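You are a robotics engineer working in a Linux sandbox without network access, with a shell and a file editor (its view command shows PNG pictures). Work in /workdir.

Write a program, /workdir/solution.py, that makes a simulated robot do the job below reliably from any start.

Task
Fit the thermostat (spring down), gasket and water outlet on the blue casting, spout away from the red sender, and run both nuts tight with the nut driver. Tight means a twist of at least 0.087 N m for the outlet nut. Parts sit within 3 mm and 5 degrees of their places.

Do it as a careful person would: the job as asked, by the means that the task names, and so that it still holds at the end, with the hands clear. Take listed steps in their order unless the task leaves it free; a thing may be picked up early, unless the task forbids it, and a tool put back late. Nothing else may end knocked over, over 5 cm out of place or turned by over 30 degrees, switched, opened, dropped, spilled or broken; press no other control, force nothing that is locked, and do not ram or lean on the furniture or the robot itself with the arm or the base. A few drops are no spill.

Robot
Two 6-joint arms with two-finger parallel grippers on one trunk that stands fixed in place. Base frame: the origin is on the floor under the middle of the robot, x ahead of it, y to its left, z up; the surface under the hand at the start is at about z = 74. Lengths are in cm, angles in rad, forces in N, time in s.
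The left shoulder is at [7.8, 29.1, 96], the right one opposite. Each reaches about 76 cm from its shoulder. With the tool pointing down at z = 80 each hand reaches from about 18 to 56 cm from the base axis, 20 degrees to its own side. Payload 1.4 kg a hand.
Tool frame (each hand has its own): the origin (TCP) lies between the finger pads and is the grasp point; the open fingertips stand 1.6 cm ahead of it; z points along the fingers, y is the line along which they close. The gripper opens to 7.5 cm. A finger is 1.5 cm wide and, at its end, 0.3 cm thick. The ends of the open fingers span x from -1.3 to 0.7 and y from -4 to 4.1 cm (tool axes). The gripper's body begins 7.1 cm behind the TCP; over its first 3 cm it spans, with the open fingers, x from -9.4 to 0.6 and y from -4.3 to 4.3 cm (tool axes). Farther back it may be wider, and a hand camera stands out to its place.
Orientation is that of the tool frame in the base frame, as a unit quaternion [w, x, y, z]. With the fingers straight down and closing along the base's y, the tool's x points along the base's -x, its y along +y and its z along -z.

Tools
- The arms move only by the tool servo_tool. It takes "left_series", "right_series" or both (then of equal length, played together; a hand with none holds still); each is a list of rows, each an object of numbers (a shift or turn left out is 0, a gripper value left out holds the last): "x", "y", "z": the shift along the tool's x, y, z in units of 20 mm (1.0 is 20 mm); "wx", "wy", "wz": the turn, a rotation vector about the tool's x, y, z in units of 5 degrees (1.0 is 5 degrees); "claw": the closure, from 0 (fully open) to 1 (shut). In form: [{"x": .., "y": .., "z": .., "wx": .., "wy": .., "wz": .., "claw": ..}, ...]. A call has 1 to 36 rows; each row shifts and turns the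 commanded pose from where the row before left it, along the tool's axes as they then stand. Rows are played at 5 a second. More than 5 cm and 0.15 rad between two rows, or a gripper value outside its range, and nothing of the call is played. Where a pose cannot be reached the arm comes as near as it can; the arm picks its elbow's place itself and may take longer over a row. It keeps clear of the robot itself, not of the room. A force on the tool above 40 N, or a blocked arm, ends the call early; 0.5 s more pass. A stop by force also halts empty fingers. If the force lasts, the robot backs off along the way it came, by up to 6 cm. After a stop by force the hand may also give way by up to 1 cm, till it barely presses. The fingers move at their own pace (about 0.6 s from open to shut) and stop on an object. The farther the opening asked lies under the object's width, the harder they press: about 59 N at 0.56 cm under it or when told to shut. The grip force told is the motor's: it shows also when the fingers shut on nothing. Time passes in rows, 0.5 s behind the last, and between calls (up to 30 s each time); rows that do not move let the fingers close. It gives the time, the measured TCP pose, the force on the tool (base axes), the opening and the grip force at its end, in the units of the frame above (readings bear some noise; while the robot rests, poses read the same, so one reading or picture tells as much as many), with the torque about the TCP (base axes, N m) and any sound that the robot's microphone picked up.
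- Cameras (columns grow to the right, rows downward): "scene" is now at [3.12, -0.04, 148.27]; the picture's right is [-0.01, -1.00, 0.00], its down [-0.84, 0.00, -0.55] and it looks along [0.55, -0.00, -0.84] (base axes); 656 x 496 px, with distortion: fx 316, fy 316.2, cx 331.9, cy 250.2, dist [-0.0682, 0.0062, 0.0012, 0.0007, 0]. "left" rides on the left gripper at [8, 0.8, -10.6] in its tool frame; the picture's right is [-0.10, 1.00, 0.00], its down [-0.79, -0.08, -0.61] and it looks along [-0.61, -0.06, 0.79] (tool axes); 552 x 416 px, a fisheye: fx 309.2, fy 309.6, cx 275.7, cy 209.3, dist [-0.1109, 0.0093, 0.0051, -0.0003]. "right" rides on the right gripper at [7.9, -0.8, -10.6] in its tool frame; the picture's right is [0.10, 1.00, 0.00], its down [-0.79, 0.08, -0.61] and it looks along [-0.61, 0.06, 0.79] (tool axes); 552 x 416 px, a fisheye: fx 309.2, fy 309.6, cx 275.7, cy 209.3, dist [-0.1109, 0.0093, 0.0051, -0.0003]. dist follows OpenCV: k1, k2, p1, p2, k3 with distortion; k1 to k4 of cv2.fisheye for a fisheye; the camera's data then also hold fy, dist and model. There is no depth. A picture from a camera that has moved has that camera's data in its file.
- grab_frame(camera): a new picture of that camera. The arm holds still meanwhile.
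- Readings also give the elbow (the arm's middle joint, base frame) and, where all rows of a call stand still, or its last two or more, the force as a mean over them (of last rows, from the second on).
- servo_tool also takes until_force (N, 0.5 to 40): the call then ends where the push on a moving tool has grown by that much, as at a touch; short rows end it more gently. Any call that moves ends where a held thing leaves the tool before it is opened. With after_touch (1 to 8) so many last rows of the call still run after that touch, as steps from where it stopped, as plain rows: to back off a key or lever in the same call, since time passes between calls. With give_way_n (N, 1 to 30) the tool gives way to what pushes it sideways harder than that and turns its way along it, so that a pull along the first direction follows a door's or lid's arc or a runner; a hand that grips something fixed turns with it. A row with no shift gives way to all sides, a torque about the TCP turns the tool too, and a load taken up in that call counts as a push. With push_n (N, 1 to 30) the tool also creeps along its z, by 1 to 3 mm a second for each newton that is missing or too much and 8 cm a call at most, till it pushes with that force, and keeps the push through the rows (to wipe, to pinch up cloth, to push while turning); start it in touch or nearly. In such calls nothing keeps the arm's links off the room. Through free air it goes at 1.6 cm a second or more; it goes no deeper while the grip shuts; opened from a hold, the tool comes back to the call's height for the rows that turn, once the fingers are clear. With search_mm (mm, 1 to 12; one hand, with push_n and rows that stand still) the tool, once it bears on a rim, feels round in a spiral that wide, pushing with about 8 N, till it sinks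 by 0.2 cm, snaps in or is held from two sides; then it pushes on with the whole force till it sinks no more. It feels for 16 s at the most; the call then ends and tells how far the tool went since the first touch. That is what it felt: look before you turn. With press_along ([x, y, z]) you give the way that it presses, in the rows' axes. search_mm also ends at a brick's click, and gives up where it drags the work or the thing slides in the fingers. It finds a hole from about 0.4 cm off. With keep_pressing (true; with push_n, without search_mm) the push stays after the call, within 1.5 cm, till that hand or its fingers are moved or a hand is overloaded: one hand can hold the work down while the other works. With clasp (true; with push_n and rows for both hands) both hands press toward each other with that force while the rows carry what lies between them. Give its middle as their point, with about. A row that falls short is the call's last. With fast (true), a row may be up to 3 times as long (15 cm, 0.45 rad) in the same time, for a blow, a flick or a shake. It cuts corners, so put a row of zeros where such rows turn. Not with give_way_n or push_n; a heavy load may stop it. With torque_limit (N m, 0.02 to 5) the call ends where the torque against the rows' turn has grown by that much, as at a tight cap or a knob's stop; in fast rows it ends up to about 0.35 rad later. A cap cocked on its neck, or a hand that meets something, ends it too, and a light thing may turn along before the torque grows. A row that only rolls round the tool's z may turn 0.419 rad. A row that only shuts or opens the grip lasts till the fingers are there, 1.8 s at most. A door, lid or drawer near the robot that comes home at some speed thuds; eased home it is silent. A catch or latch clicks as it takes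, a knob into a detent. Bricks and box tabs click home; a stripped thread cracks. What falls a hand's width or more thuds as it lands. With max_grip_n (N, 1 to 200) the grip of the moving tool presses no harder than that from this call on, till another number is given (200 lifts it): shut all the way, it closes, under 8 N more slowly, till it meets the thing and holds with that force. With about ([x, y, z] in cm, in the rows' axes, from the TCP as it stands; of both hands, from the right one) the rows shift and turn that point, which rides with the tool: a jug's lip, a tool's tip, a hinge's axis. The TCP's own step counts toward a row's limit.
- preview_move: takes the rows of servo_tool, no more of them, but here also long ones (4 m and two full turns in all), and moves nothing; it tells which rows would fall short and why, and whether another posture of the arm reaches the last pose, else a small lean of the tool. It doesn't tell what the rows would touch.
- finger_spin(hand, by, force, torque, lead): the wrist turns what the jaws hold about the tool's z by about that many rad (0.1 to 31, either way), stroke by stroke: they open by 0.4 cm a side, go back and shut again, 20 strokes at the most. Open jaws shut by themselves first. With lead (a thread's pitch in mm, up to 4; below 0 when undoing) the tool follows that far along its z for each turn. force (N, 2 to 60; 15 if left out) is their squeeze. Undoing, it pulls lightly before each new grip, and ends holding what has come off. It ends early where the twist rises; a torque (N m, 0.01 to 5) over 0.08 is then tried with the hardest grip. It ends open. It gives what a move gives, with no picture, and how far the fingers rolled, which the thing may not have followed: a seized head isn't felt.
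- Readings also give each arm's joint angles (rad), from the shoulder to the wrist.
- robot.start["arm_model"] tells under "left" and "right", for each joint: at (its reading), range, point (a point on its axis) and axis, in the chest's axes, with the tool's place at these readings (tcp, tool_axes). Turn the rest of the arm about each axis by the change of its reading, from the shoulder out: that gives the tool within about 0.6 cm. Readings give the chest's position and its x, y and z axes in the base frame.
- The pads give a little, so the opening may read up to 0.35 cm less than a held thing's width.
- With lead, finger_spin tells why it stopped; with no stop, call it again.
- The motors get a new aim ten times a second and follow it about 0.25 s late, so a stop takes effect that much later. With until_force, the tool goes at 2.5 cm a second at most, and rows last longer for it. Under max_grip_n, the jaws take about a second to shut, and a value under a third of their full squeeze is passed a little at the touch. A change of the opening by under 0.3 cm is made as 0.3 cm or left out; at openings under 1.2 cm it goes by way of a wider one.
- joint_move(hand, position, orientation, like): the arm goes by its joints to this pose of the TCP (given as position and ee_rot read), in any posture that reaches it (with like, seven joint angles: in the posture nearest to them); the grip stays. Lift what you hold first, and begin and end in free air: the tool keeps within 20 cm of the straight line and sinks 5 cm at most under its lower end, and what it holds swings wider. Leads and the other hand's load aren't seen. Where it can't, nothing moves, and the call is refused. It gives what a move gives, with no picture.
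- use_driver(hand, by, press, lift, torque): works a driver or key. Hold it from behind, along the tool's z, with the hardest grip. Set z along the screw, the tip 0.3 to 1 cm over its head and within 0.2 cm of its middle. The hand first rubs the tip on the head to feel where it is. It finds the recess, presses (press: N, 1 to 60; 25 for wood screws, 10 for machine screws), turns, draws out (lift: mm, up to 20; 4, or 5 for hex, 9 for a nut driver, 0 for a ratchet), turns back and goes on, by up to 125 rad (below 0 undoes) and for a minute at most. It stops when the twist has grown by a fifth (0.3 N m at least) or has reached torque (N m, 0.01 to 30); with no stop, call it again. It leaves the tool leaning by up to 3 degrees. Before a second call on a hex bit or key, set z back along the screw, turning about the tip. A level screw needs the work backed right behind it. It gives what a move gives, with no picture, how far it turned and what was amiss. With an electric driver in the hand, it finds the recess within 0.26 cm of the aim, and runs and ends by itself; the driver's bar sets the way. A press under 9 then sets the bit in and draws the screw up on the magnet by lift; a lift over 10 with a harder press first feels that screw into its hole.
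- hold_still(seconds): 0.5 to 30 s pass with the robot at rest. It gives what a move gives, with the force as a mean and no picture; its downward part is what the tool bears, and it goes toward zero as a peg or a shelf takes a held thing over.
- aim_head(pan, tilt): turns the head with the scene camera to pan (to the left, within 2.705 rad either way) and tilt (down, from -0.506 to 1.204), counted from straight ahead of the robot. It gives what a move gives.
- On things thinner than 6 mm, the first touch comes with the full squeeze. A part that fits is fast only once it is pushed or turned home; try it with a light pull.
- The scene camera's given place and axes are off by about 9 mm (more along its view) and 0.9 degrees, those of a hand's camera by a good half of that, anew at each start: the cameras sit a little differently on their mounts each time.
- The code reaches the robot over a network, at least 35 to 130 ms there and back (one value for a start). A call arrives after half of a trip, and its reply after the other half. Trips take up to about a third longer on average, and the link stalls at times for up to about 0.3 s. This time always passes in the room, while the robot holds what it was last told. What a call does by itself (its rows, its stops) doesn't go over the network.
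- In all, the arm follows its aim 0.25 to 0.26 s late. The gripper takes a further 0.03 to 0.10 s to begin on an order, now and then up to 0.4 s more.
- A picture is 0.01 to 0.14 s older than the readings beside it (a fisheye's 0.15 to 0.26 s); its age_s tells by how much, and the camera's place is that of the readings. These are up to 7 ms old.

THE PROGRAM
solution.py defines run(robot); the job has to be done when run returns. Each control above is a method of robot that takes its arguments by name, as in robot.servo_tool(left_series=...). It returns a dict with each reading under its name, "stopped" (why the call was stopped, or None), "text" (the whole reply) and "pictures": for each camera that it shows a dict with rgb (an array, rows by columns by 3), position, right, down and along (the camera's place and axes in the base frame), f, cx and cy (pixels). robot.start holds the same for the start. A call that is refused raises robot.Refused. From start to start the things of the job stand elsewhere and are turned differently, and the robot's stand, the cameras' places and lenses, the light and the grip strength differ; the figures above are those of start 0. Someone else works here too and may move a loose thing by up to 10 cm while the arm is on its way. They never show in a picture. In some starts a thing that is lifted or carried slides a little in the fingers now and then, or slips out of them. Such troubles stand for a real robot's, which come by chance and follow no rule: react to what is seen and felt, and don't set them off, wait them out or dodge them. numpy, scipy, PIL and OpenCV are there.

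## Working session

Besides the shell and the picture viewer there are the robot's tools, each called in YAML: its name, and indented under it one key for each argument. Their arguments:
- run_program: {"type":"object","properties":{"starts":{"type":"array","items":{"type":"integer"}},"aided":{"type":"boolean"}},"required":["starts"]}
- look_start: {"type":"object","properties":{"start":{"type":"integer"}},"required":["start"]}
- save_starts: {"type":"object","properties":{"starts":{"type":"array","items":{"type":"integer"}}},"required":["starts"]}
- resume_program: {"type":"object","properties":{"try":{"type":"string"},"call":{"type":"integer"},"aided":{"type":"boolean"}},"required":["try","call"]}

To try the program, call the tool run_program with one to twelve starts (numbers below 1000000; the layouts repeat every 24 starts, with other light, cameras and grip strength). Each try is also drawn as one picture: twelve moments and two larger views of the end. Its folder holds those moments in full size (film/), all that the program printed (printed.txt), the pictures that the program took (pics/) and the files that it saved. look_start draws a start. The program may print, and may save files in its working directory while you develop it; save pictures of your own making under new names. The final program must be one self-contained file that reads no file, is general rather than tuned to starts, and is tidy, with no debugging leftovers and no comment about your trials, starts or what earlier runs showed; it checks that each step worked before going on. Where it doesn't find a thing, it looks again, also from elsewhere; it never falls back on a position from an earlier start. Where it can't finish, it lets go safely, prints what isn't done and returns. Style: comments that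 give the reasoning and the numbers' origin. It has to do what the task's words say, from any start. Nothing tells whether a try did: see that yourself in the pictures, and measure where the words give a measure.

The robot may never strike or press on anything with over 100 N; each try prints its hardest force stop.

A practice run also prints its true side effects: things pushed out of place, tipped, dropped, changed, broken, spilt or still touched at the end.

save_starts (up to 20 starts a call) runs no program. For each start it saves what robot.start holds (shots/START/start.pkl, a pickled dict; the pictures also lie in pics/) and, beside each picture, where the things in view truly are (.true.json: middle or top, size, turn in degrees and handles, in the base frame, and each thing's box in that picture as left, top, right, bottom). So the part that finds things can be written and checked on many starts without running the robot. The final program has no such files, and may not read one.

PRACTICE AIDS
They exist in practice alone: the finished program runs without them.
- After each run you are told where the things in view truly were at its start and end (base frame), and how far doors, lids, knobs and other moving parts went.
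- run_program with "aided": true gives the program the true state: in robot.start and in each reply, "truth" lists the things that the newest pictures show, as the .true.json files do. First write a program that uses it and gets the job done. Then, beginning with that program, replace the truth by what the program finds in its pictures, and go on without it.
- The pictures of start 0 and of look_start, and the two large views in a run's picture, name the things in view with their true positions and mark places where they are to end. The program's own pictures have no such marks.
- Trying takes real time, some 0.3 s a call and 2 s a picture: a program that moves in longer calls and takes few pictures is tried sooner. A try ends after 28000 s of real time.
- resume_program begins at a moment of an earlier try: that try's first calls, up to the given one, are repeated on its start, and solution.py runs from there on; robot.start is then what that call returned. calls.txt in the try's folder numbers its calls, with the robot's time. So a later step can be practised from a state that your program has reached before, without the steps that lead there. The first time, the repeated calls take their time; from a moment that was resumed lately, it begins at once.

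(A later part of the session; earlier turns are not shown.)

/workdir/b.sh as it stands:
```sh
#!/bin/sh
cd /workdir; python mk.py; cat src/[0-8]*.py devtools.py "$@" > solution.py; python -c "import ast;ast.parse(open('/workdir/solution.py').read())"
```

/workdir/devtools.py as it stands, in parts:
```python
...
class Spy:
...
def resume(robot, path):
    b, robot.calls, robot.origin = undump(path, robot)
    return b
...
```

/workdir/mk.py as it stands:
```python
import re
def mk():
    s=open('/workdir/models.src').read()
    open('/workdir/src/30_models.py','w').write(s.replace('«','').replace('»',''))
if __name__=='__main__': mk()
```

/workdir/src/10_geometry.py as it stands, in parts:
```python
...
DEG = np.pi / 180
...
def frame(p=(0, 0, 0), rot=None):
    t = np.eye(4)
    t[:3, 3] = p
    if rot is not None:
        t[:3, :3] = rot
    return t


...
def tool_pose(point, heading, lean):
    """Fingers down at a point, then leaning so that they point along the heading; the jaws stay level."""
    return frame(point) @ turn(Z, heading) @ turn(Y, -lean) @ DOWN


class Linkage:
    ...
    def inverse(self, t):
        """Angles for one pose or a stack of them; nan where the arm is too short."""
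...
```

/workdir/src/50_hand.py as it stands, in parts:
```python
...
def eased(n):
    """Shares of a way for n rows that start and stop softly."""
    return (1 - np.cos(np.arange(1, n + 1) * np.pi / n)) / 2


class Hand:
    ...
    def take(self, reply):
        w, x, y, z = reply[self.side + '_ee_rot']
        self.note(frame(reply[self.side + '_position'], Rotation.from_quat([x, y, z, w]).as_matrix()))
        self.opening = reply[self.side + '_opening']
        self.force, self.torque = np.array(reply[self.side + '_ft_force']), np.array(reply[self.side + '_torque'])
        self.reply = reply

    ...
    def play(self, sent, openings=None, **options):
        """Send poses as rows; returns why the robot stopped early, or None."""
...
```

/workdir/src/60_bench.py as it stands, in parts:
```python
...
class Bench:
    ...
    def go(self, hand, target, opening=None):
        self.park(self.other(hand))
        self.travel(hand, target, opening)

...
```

View /workdir/v/a.png

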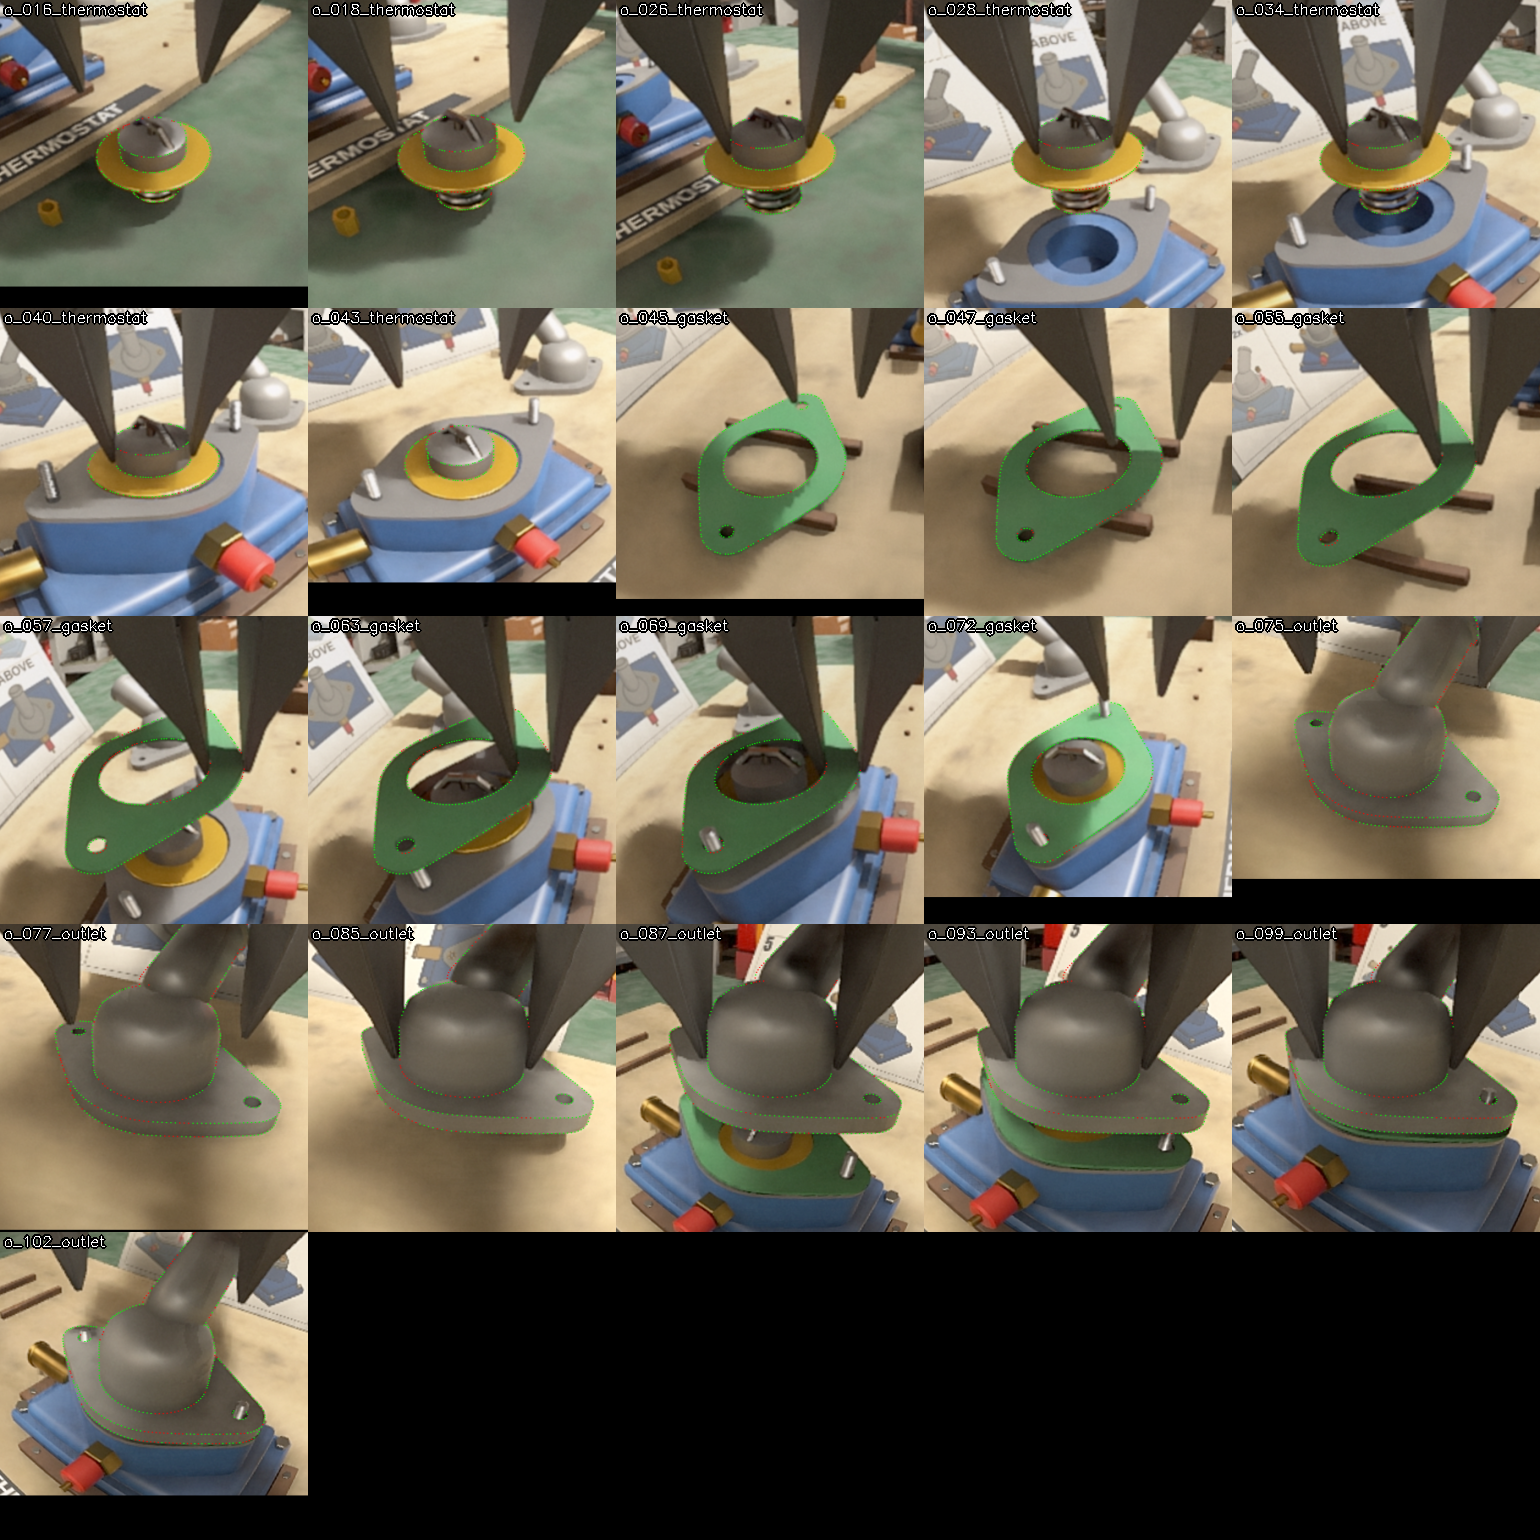

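```bash
cd /workdir; cat > x.py <<'E'
def run(robot):
    robot=Spy(robot); b=resume(robot,'/workdir/runs/007_start2/ck_begin.pkl'); h=b.hands[0]
    T=tool_pose([0,2,8],-30*DEG,30*DEG); b.go(h,T)
    def rep(tag): print('%-8s t=%.1f'%(tag,robot.t),'sent-s0',(h.sent[:3,3]-s0[:3,3])*10,'read-sent',(h.read[:3,3]-h.sent[:3,3])*10,'dq',(h.q-h.arm.inverse(h.sent))/DEG,'F',h.force)
    s0=h.sent; rep('go')
    for i in range(4): h.take(robot.hold_still(seconds=.7)); rep('hold')
    for ax in (Z,X,Y):
        for d in [-1]*4+[1]*4:
            h.play([frame(ax*d*.1)@h.sent]*2); rep('step')
    for d in (-1,-1,1,1):
        s=h.sent; h.play([frame(Z*d*u)@s for u in eased(5)]+[frame(Z*d)@s]); rep('1cm'); h.take(robot.hold_still(seconds=1)); rep('hold')
    for d in (-1,-1,1,1):
        s=h.sent; h.play([frame(Z*d*u)@s for u in np.linspace(0,1,21)[1:]]); rep('1cm slow'); h.take(robot.hold_still(seconds=1)); rep('hold')
    for i in range(3): h.play([h.sent]*5); rep('rows')
    print(h.reply['text'])
E
./b.sh e4.py x.py
```

```text
(no output)
```

resume_program:
  try: "007_start2"
  call: 13
  aided: true

```text
start 2: the program ran to its end; ended at 106 s after 49 calls; force stops 0; side effects: none; picture: runs/008_start2/film.png
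truly, at the start (base frame, cm): brass wax thermostat middle [35.2, -0.1, 75.8], turned 169.0 degrees; outlet gasket middle [56.0, 24.0, 76.4], turned -90.0 degrees; water outlet middle [59.9, -16.4, 79.2], turned -99.0 degrees; outlet nut middle [37.6, 5.0, 74.4], turned 54.0 degrees; outlet nut middle [40.8, -15.0, 75.9], turned 28.0 degrees; stubby nut driver middle [46.0, -27.0, 80.4], turned -90.0 degrees; water jacket casting middle [48.7, 3.0, 79.0], turned -90.0 degrees; thermostat parts board middle [54.5, 2.0, 76.2], turned -90.0 degrees
truly, at the end (base frame, cm): brass wax thermostat middle [35.2, -0.1, 75.8], turned 169.0 degrees; outlet gasket middle [56.0, 24.0, 76.4], turned -90.0 degrees; water outlet middle [59.9, -16.4, 79.2], turned -99.0 degrees; outlet nut middle [37.6, 5.0, 74.4], turned 54.0 degrees; outlet nut middle [40.8, -15.0, 75.9], turned 28.0 degrees; water jacket casting middle [48.7, 3.0, 79.0], turned -90.0 degrees; thermostat parts board middle [54.5, 2.0, 76.2], turned -90.0 degrees; stubby nut driver middle [46.0, -27.0, 80.4], turned -90.0 degrees; thermostat leaflet middle [81.0, 2.0, 87.3], turned -90.0 degrees
0. 0.] read-sent [ 0.66 -0.54 -1.7 ] dq [-0.01  0.25 -0.02 -0.27  0.06  0.29] F [-0.9  0.6 -2.7]
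hold     t=77.3 sent-s0 [0. 0. 0.] read-sent [ 0.66 -0.54 -1.5 ] dq [-0.01  0.24 -0.05 -0.23  0.06  0.29] F [-0.6  0.  -2.6]
1cm slow t=81.9 sent-s0 [  0.   0. -10.] read-sent [-0.64  0.26  2.3 ] dq [ 0.01 -0.11 -0.41  0.71 -0.03  0.17] F [0.4 0.3 1.9]
hold     t=83.4 sent-s0 [  0.   0. -10.] read-sent [-0.74  0.26  2.2 ] dq [ 0.01 -0.13 -0.36  0.68 -0.03  0.18] F [-0.5  0.6  3.2]
1cm slow t=88.0 sent-s0 [  0.   0. -20.] read-sent [-1.34  0.26  3.8 ] dq [-0.03 -0.36 -0.34  0.89 -0.01  0.21] F [ 0.1 -0.2  1.8]
hold     t=89.5 sent-s0 [  0.   0. -20.] read-sent [-1.34  0.26  3.7 ] dq [-0.03 -0.36 -0.33  0.87 -0.01  0.21] F [-0.6 -0.2  2.1]
1cm slow t=94.1 sent-s0 [  0.   0. -10.] read-sent [ 0.16 -0.94 -0.9 ] dq [-0.08  0.27 -0.26  0.08  0.04  0.24] F [-0.8  0.9 -2.6]
hold     t=95.7 sent-s0 [  0.   0. -10.] read-sent [ 0.26 -0.94 -0.7 ] dq [-0.08  0.18 -0.13 -0.07  0.07  0.24] F [-0.4  0.3 -1. ]
1cm slow t=100.2 sent-s0 [0. 0. 0.] read-sent [ 0.36 -0.04 -2.4 ] dq [ 0.02  0.17  0.29 -0.49  0.05  0.26] F [-0.9  0.7 -2.4]
hold     t=101.8 sent-s0 [0. 0. 0.] read-sent [ 0.46 -0.14 -2.2 ] dq [ 0.02  0.19  0.2  -0.43  0.05  0.26] F [-1.  -0.4 -1.5]
rows     t=103.3 sent-s0 [0. 0. 0.] read-sent [ 0.56 -0.14 -2.1 ] dq [ 0.02  0.2   0.16 -0.39  0.05  0.26] F [-0.2 -0.4 -2.1]
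rows     t=104.9 sent-s0 [0. 0. 0.] read-sent [ 0.56 -0.14 -1.9 ] dq [-0.02  0.22  0.08 -0.3   0.17  0.27] F [ 0.4 -0.2 -2.2]
rows     t=106.5 sent-s0 [0. 0. 0.] read-sent [ 0.56  0.06 -1.8 ] dq [-0.    0.09  0.3  -0.5   0.2   0.25] F [ 0.6 -0.3 -1.6]
time_s: 106.5
left_position: [49.57, 4.39, 88.35]
left_ee_rot: [0.231, 0.273, 0.931, -0.074]
left_ft_force: [0.6, -0.3, -1.6]
left_mean force: [-0.09, -0.29, -1.65]
left_torque: [-0.04, -0.03, -0.02]
left_opening: 7.5
left_grip_force: 0.1
left_joint angles: [0.524, 0.672, 0.0, 1.34, 0.641, 1.536, -0.04]
left_elbow: [22.01, 20.8, 116.71]
right_position: [25.2, -42.03, 97.82]
right_ee_rot: [0.004, 0.246, 0.969, 0.004]
right_ft_force: [0.0, -0.6, 0.2]
right_mean force: [0.28, -0.11, -0.17]
right_torque: [-0.01, -0.02, 0.01]
right_opening: 7.5
right_grip_force: 0.0
right_joint angles: [-0.555, -0.01, 0.0, 1.843, 1.304, 1.56, -0.059]
right_elbow: [7.5, -30.89, 122.39]
left joints allow a turn about the tool's z of: [2.094, -2.094]
chest position: [-0.0, -0.0, 95.99]
chest axes: [[1.0, 0.0, 0.0], [0.0, 1.0, 0.0], [0.0, 0.0, 1.0]]
head pan, tilt: [0.002, 1.0]
```

```bash
cd /workdir; cat $(ls -d runs/* | tail -1)/printed.txt | sed 's/  */ /g; s/\[ /[/g'
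```

```text
go t=36.0 sent-s0 [0. 0. 0.] read-sent [0.26 0.96 0.1 ] dq [0.09 0.04 -0.12 0.2 0.07 0.07] F [-5.8 3.1 -0.5]
hold t=37.2 sent-s0 [0. 0. 0.] read-sent [0.26 0.86 0.1 ] dq [0.08 0.05 -0.14 0.2 0.08 0.08] F [-5.3 3.8 -0.9]
hold t=38.5 sent-s0 [0. 0. 0.] read-sent [0.36 0.86 0.1 ] dq [0.09 0.07 -0.17 0.22 0.07 0.07] F [-4.8 2.4 -1.7]
hold t=39.7 sent-s0 [0. 0. 0.] read-sent [0.36 0.76 0.1 ] dq [0.08 0.08 -0.19 0.23 0.08 0.08] F [-4. 3.2 0. ]
hold t=41.0 sent-s0 [0. 0. 0.] read-sent [0.36 0.76 0.1 ] dq [0.08 0.08 -0.19 0.23 0.08 0.08] F [-4.6 2.3 -0.5]
step t=41.9 sent-s0 [0. 0. -1.] read-sent [-0.04 0.66 0.2 ] dq [0.04 0. -0.09 0.2 0.09 0.11] F [-3.9 1.9 -0.8]
step t=42.9 sent-s0 [0. 0. -2.] read-sent [-0.14 0.36 0.8 ] dq [0. -0.01 -0.2 0.32 0.11 0.15] F [0.3 0. 1.5]
step t=43.8 sent-s0 [0. 0. -3.] read-sent [-0.44 1.06 0.8 ] dq [0.06 -0.16 0.04 0.23 0.09 0.1 ] F [0.7 0.4 1.3]
step t=44.8 sent-s0 [0. 0. -4.] read-sent [-1.04 1.26 0.1 ] dq [0.01 -0.15 0.15 0.25 0.19 0.12] F [-1.5 0.9 0.1]
step t=45.8 sent-s0 [0. 0. -3.] read-sent [-0.64 1.06 -0.5 ] dq [0.02 -0.01 0.06 0.2 0.19 0.11] F [-4.6 3.2 -0.2]
step t=46.7 sent-s0 [0. 0. -2.] read-sent [0.66 0.06 0.7 ] dq [0.04 -0.02 -0.09 -0.02 0.04 0.13] F [1.3 -0.2 0. ]
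step t=47.7 sent-s0 [0. 0. -1.] read-sent [0.56 0.06 -0.2 ] dq [0. 0.12 -0.16 0.04 0.14 0.14] F [-1.7 1.6 -0.8]
step t=48.6 sent-s0 [0. 0. 0.] read-sent [0.36 0.06 -0.8 ] dq [-0.01 0.11 0. -0.11 0.14 0.15] F [-2.3 1.6 -2.6]
step t=49.6 sent-s0 [-1. 0. 0.] read-sent [1.26 0.06 -0.8 ] dq [0.05 0.29 -0.31 0.02 0.12 0.1 ] F [1.6 -0.4 0.6]
step t=50.6 sent-s0 [-2. 0. 0.] read-sent [-0.54 0.86 -2.3 ] dq [0.05 0.2 0.1 0.04 0.01 0.01] F [6.3 -3.2 -0.2]
step t=51.5 sent-s0 [-3. 0. 0.] read-sent [-0.34 0.56 -2. ] dq [0.02 0.18 0.1 -0.04 0.02 -0.08] F [6.5 -2.8 0.6]
step t=52.5 sent-s0 [-4. 0. 0.] read-sent [-0.94 1.06 -1.7 ] dq [0.06 0.17 -0.03 0.31 -0.05 -0.1 ] F [6.2 -2.9 0. ]
step t=53.5 sent-s0 [-3. 0. 0.] read-sent [-0.64 0.86 -0.9 ] dq [0.03 0.02 0.1 0.12 0.02 -0.09] F [-3.2 1.5 -0.8]
step t=54.4 sent-s0 [-2. 0. 0.] read-sent [-1.64 0.86 -0.8 ] dq [-0.03 -0.19 0.42 0. 0.05 -0.03] F [-2.1 1.5 -1.5]
step t=55.4 sent-s0 [-1. 0. 0.] read-sent [-0.74 -0.34 1. ] dq [-0.09 -0.29 0.3 -0.16 0.07 0.11] F [-5.9 3. -0.8]
step t=56.3 sent-s0 [0. 0. 0.] read-sent [0.46 -0.54 1. ] dq [-0.04 -0.12 0.05 -0.18 0.07 0.07] F [-6.6 2.5 -1.2]
step t=57.3 sent-s0 [0. -1. 0.] read-sent [1.26 -0.84 1.2 ] dq [0. -0.05 -0.08 -0.26 -0.03 0.05] F [-5.9 3.7 -1.5]
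step t=58.3 sent-s0 [0. -2. 0.] read-sent [1.16 -0.34 1.3 ] dq [0.05 -0.14 0.04 -0.3 -0.05 0. ] F [-6.3 4.4 -0.8]
step t=59.2 sent-s0 [0. -3. 0.] read-sent [0.86 0.56 0.5 ] dq [0.1 -0.14 0.19 -0.29 -0.02 -0.17] F [-3.5 1.9 -0.6]
step t=60.2 sent-s0 [0. -4. 0.] read-sent [0.46 0.16 0.9 ] dq [0.06 -0.34 0.48 -0.55 -0.09 -0.14] F [-5.2 4.8 -0.9]
step t=61.2 sent-s0 [0. -3. 0.] read-sent [-0.14 -0.14 0. ] dq [-0.03 -0.14 0.27 -0.27 0.01 -0.05] F [1.2 0.2 0.9]
step t=62.1 sent-s0 [0. -2. 0.] read-sent [-1.14 -0.34 -0.7 ] dq [-0.09 -0.09 0.29 -0.13 -0.01 0.02] F [3. -2.7 0.4]
step t=63.1 sent-s0 [0. -1. 0.] read-sent [-1.34 -0.34 -1.5 ] dq [-0.09 0.02 0.26 -0.08 -0. 0.16] F [4.4 -2.1 0.2]
step t=64.0 sent-s0 [0. 0. 0.] read-sent [-1.34 0.06 -2.3 ] dq [-0.09 0.02 0.43 -0.23 0.13 0.24] F [0.4 0.1 -1.2]
1cm t=65.8 sent-s0 [0. 0. -10.] read-sent [-1.64 0.56 0.8 ] dq [-0.03 -0.37 0.4 0.05 0.02 0.2 ] F [-0.4 -1.8 1.9]
hold t=67.4 sent-s0 [0. 0. -10.] read-sent [-1.74 0.56 0.7 ] dq [-0.02 -0.29 0.26 0.22 -0.01 0.2 ] F [0.7 0.2 2. ]
1cm t=69.1 sent-s0 [0. 0. -20.] read-sent [-1.54 -0.14 1.5 ] dq [-0.08 -0.22 -0.04 0.45 0.02 0.26] F [-2.3 0.1 0.9]
hold t=70.7 sent-s0 [0. 0. -20.] read-sent [-1.54 -0.14 1.4 ] dq [-0.08 -0.21 -0.03 0.43 0.02 0.26] F [-1.5 1.7 1.3]
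1cm t=72.4 sent-s0 [0. 0. -10.] read-sent [-0.54 0.06 -2.2 ] dq [-0. 0.18 0.16 -0.15 -0.02 0.18] F [0.2 -0.8 -2.3]
hold t=74.0 sent-s0 [0. 0. -10.] read-sent [-0.44 0.06 -2. ] dq [-0.01 0.09 0.29 -0.3 0.01 0.18] F [0.4 -0.7 -2.2]
1cm t=75.8 sent-s0 [0. 0. 0.] read-sent [0.66 -0.54 -1.7 ] dq [-0.01 0.25 -0.02 -0.27 0.06 0.29] F [-0.9 0.6 -2.7]
hold t=77.3 sent-s0 [0. 0. 0.] read-sent [0.66 -0.54 -1.5 ] dq [-0.01 0.24 -0.05 -0.23 0.06 0.29] F [-0.6 0. -2.6]
1cm slow t=81.9 sent-s0 [0. 0. -10.] read-sent [-0.64 0.26 2.3 ] dq [0.01 -0.11 -0.41 0.71 -0.03 0.17] F [0.4 0.3 1.9]
hold t=83.4 sent-s0 [0. 0. -10.] read-sent [-0.74 0.26 2.2 ] dq [0.01 -0.13 -0.36 0.68 -0.03 0.18] F [-0.5 0.6 3.2]
1cm slow t=88.0 sent-s0 [0. 0. -20.] read-sent [-1.34 0.26 3.8 ] dq [-0.03 -0.36 -0.34 0.89 -0.01 0.21] F [0.1 -0.2 1.8]
hold t=89.5 sent-s0 [0. 0. -20.] read-sent [-1.34 0.26 3.7 ] dq [-0.03 -0.36 -0.33 0.87 -0.01 0.21] F [-0.6 -0.2 2.1]
1cm slow t=94.1 sent-s0 [0. 0. -10.] read-sent [0.16 -0.94 -0.9 ] dq [-0.08 0.27 -0.26 0.08 0.04 0.24] F [-0.8 0.9 -2.6]
hold t=95.7 sent-s0 [0. 0. -10.] read-sent [0.26 -0.94 -0.7 ] dq [-0.08 0.18 -0.13 -0.07 0.07 0.24] F [-0.4 0.3 -1. ]
1cm slow t=100.2 sent-s0 [0. 0. 0.] read-sent [0.36 -0.04 -2.4 ] dq [0.02 0.17 0.29 -0.49 0.05 0.26] F [-0.9 0.7 -2.4]
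hold t=101.8 sent-s0 [0. 0. 0.] read-sent [0.46 -0.14 -2.2 ] dq [0.02 0.19 0.2 -0.43 0.05 0.26] F [-1. -0.4 -1.5]
rows t=103.3 sent-s0 [0. 0. 0.] read-sent [0.56 -0.14 -2.1 ] dq [0.02 0.2 0.16 -0.39 0.05 0.26] F [-0.2 -0.4 -2.1]
rows t=104.9 sent-s0 [0. 0. 0.] read-sent [0.56 -0.14 -1.9 ] dq [-0.02 0.22 0.08 -0.3 0.17 0.27] F [0.4 -0.2 -2.2]
rows t=106.5 sent-s0 [0. 0. 0.] read-sent [0.56 0.06 -1.8 ] dq [-0. 0.09 0.3 -0.5 0.2 0.25] F [0.6 -0.3 -1.6]
time_s: 106.5
left_position: [49.57, 4.39, 88.35]
left_ee_rot: [0.231, 0.273, 0.931, -0.074]
left_ft_force: [0.6, -0.3, -1.6]
left_mean force: [-0.09, -0.29, -1.65]
left_torque: [-0.04, -0.03, -0.02]
left_opening: 7.5
left_grip_force: 0.1
left_joint angles: [0.524, 0.672, 0.0, 1.34, 0.641, 1.536, -0.04]
left_elbow: [22.01, 20.8, 116.71]
right_position: [25.2, -42.03, 97.82]
right_ee_rot: [0.004, 0.246, 0.969, 0.004]
right_ft_force: [0.0, -0.6, 0.2]
right_mean force: [0.28, -0.11, -0.17]
right_torque: [-0.01, -0.02, 0.01]
right_opening: 7.5
right_grip_force: 0.0
right_joint angles: [-0.555, -0.01, 0.0, 1.843, 1.304, 1.56, -0.059]
right_elbow: [7.5, -30.89, 122.39]
left joints allow a turn about the tool's z of: [2.094, -2.094]
chest position: [-0.0, -0.0, 95.99]
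chest axes: [[1.0, 0.0, 0.0], [0.0, 1.0, 0.0], [0.0, 0.0, 1.0]]
head pan, tilt: [0.002, 1.0]
```

```bash
cd /workdir && ls && wc -l src/*.py models.src devtools.py e4.py x.py && cat src/00*.py src/10_geometry.py
```

```text
b.sh
base0.py
bundle.py
cam.py
dev.py
devtools.py
e2.py
e3.py
e4.py
edge.py
fits.pkl
fits2.pkl
kin.py
mk.py
models.src
mont.py
pics
runs
shots
solution.py
src
start0
t1.py
t10.py
t11.py
t12.py
t13.py
t14.py
t15.py
t16.py
t17.py
t2.py
t3.py
t4.py
t5.py
t6.py
t7.py
t8.py
t9.py
tab.py
up.py
v
views.pkl
views2.pkl
views3.pkl
x.py
  153 src/10_geometry.py
  358 src/20_vision.py
  131 src/30_models.py
   61 src/40_estimate.py
  171 src/50_hand.py
  159 src/60_bench.py
  131 models.src
   50 devtools.py
   43 e4.py
   15 x.py
 1272 total
import copy

import cv2
import numpy as np
from scipy.spatial import ConvexHull
from scipy.spatial.transform import Rotation

DEG = np.pi / 180
X, Y, Z = np.eye(3)


class Failed(Exception):
    """A step could not be done."""


# ---------------------------------------------------------------- poses (4 x 4 matrices, cm)

def unit(v):
    v = np.asarray(v, float)
    return v / (np.linalg.norm(v, axis=-1, keepdims=True) + 1e-12)


def frame(p=(0, 0, 0), rot=None):
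    t = np.eye(4)
    t[:3, 3] = p
    if rot is not None:
        t[:3, :3] = rot
    return t


def shift(x, y, z):
    return frame((x, y, z))


def turn(axis, angle=1.0):
    return frame(rot=cv2.Rodrigues(np.asarray(axis, float) * angle)[0])


def rotvec(t):
    return Rotation.from_matrix(t[:3, :3]).as_rotvec()


def inv(t):
    return frame(-t[:3, :3].T @ t[:3, 3], t[:3, :3].T)


def apply(t, points):
    return np.asarray(points, float) @ t[:3, :3].T + t[:3, 3]


def screw(v):
    """The pose that shifts by v[:3] and turns by the rotation vector v[3:]."""
    return frame(v[:3], cv2.Rodrigues(np.asarray(v[3:], float))[0])


def unscrew(t):
    return np.r_[t[:3, 3], rotvec(t)]


def about(point, t):
    """The motion t, taken about a point instead of the origin."""
    return frame(point) @ t @ frame(-np.asarray(point, float))


def blend(a, b, s):
    return frame(a[:3, 3] + s * (b[:3, 3] - a[:3, 3]), (a @ turn(rotvec(inv(a) @ b), s))[:3, :3])


def gap(a, b):
    """Distance and angle between two poses."""
    return np.linalg.norm(a[:3, 3] - b[:3, 3]), np.linalg.norm(rotvec(inv(a) @ b))


def wrap(angle, period=2 * np.pi):
    return (angle + period / 2) % period - period / 2


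def yaw_of(t):
    return np.arctan2(t[1, 0] - t[0, 1], t[0, 0] + t[1, 1])


def tilt_of(t):
    return np.arccos(np.clip(t[2, 2], -1, 1))


DOWN = np.diag([-1.0, 1.0, -1.0, 1.0])


def tool_pose(point, heading, lean):
    """Fingers down at a point, then leaning so that they point along the heading; the jaws stay level."""
    return frame(point) @ turn(Z, heading) @ turn(Y, -lean) @ DOWN


class Linkage:
    """Closed-form kinematics of one arm. Its angles are: base yaw, shoulder, elbow, wrist pitch, wrist swing, roll."""

    def __init__(self, model, chest):
        used = [0, 1, 3, 4, 5, 6]
        at, limits = np.array(model['at'])[used], np.array(model['range'])[used]
        points, axes = np.array(model['point'])[used], unit(np.array(model['axis'])[used])
        # Turn the model into the posture with the upper arm upright and the tool down; read the links off there.
        home = np.array([0, 0, 1, 1, 1, 0]) * np.pi / 2
        t = frame(chest)
        for i in range(6):
            step = about(points[i], turn(axes[i], home[i] - at[i]))
            points[i], axes[i] = apply(t, points[i]), t[:3, :3] @ axes[i]
            t = t @ step
        tcp = apply(t, model['tcp'])
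        wrist = np.r_[points[5, :2], points[4, 2]]
        self.root = np.r_[points[0, :2], points[1, 2]]
        self.offset = points[1, 0] - points[0, 0]
        self.upper = points[2, 2] - points[1, 2]
        fore = points[3] - points[2]
        self.fore, self.bend = np.hypot(fore[0], fore[2]), np.arctan2(fore[0], fore[2])
        self.drop = points[3, 2] - wrist[2]
        self.wrist = (wrist - tcp) * [-1, 0, -1]
        signs = np.sign((axes * [Z, Y, Y, Y, X, Z]).sum(1))
        self.limits = np.sort((limits - home[:, None]) * signs[:, None], axis=1)
        self.limits[2, 0] = max(self.limits[2, 0], 0.3 - self.bend)      # never a straight elbow

    def joints(self, q):
        """Shoulder, elbow, forearm's end and wrist."""
        pitch = np.array([q[1], q[1] + q[2] + self.bend, q[1] + q[2] + q[3] + np.pi])
        links = np.array([self.upper, self.fore, self.drop])
        r = self.offset + np.r_[0, np.cumsum(links * np.sin(pitch))]
        return self.root + np.c_[r * np.cos(q[0]), r * np.sin(q[0]), np.r_[0, np.cumsum(links * np.cos(pitch))]]

    def forward(self, q):
        rot = (turn(Z, q[0]) @ turn(Y, q[1] + q[2] + q[3]) @ turn(X, q[4]) @ turn(Z, q[5]) @ DOWN)[:3, :3]
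        return frame(self.joints(q)[3] - rot @ self.wrist, rot)

    def inverse(self, t):
        """Angles for one pose or a stack of them; nan where the arm is too short."""
        t = np.asarray(t)
        w = t[..., :3, :3] @ self.wrist + t[..., :3, 3] - self.root
        yaw = np.arctan2(w[..., 1], w[..., 0])
        c, s = np.cos(yaw)[..., None], np.sin(yaw)[..., None]
        m = t[..., :3, :3] * [-1, 1, -1]
        ahead, side, up = c * m[..., 0, :] + s * m[..., 1, :], c * m[..., 1, :] - s * m[..., 0, :], m[..., 2, :]
        pitch = np.arctan2(ahead[..., 2], up[..., 2])
        swing = -np.arcsin(np.clip(side[..., 2], -1, 1))
        roll = np.arctan2(side[..., 0], side[..., 1])
        r = np.hypot(w[..., 0], w[..., 1]) - self.offset + self.drop * np.sin(pitch)
        h = w[..., 2] + self.drop * np.cos(pitch)
        with np.errstate(invalid='ignore'):
            knee = np.arccos((r * r + h * h - self.upper ** 2 - self.fore ** 2) / (2 * self.upper * self.fore))
        shoulder = np.arctan2(r, h) - np.arctan2(self.fore * np.sin(knee), self.upper + self.fore * np.cos(knee))
        elbow = knee - self.bend
        return np.stack([yaw, shoulder, elbow, pitch - shoulder - elbow, swing, roll], -1)

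    def room(self, q):
        """How far (rad) the nearest joint is from its end; negative out of reach."""
        return np.nan_to_num(np.minimum(q - self.limits[:, 0], self.limits[:, 1] - q).min(-1), nan=-1.0)cat: 'src/00*.py': No such file or directory
```

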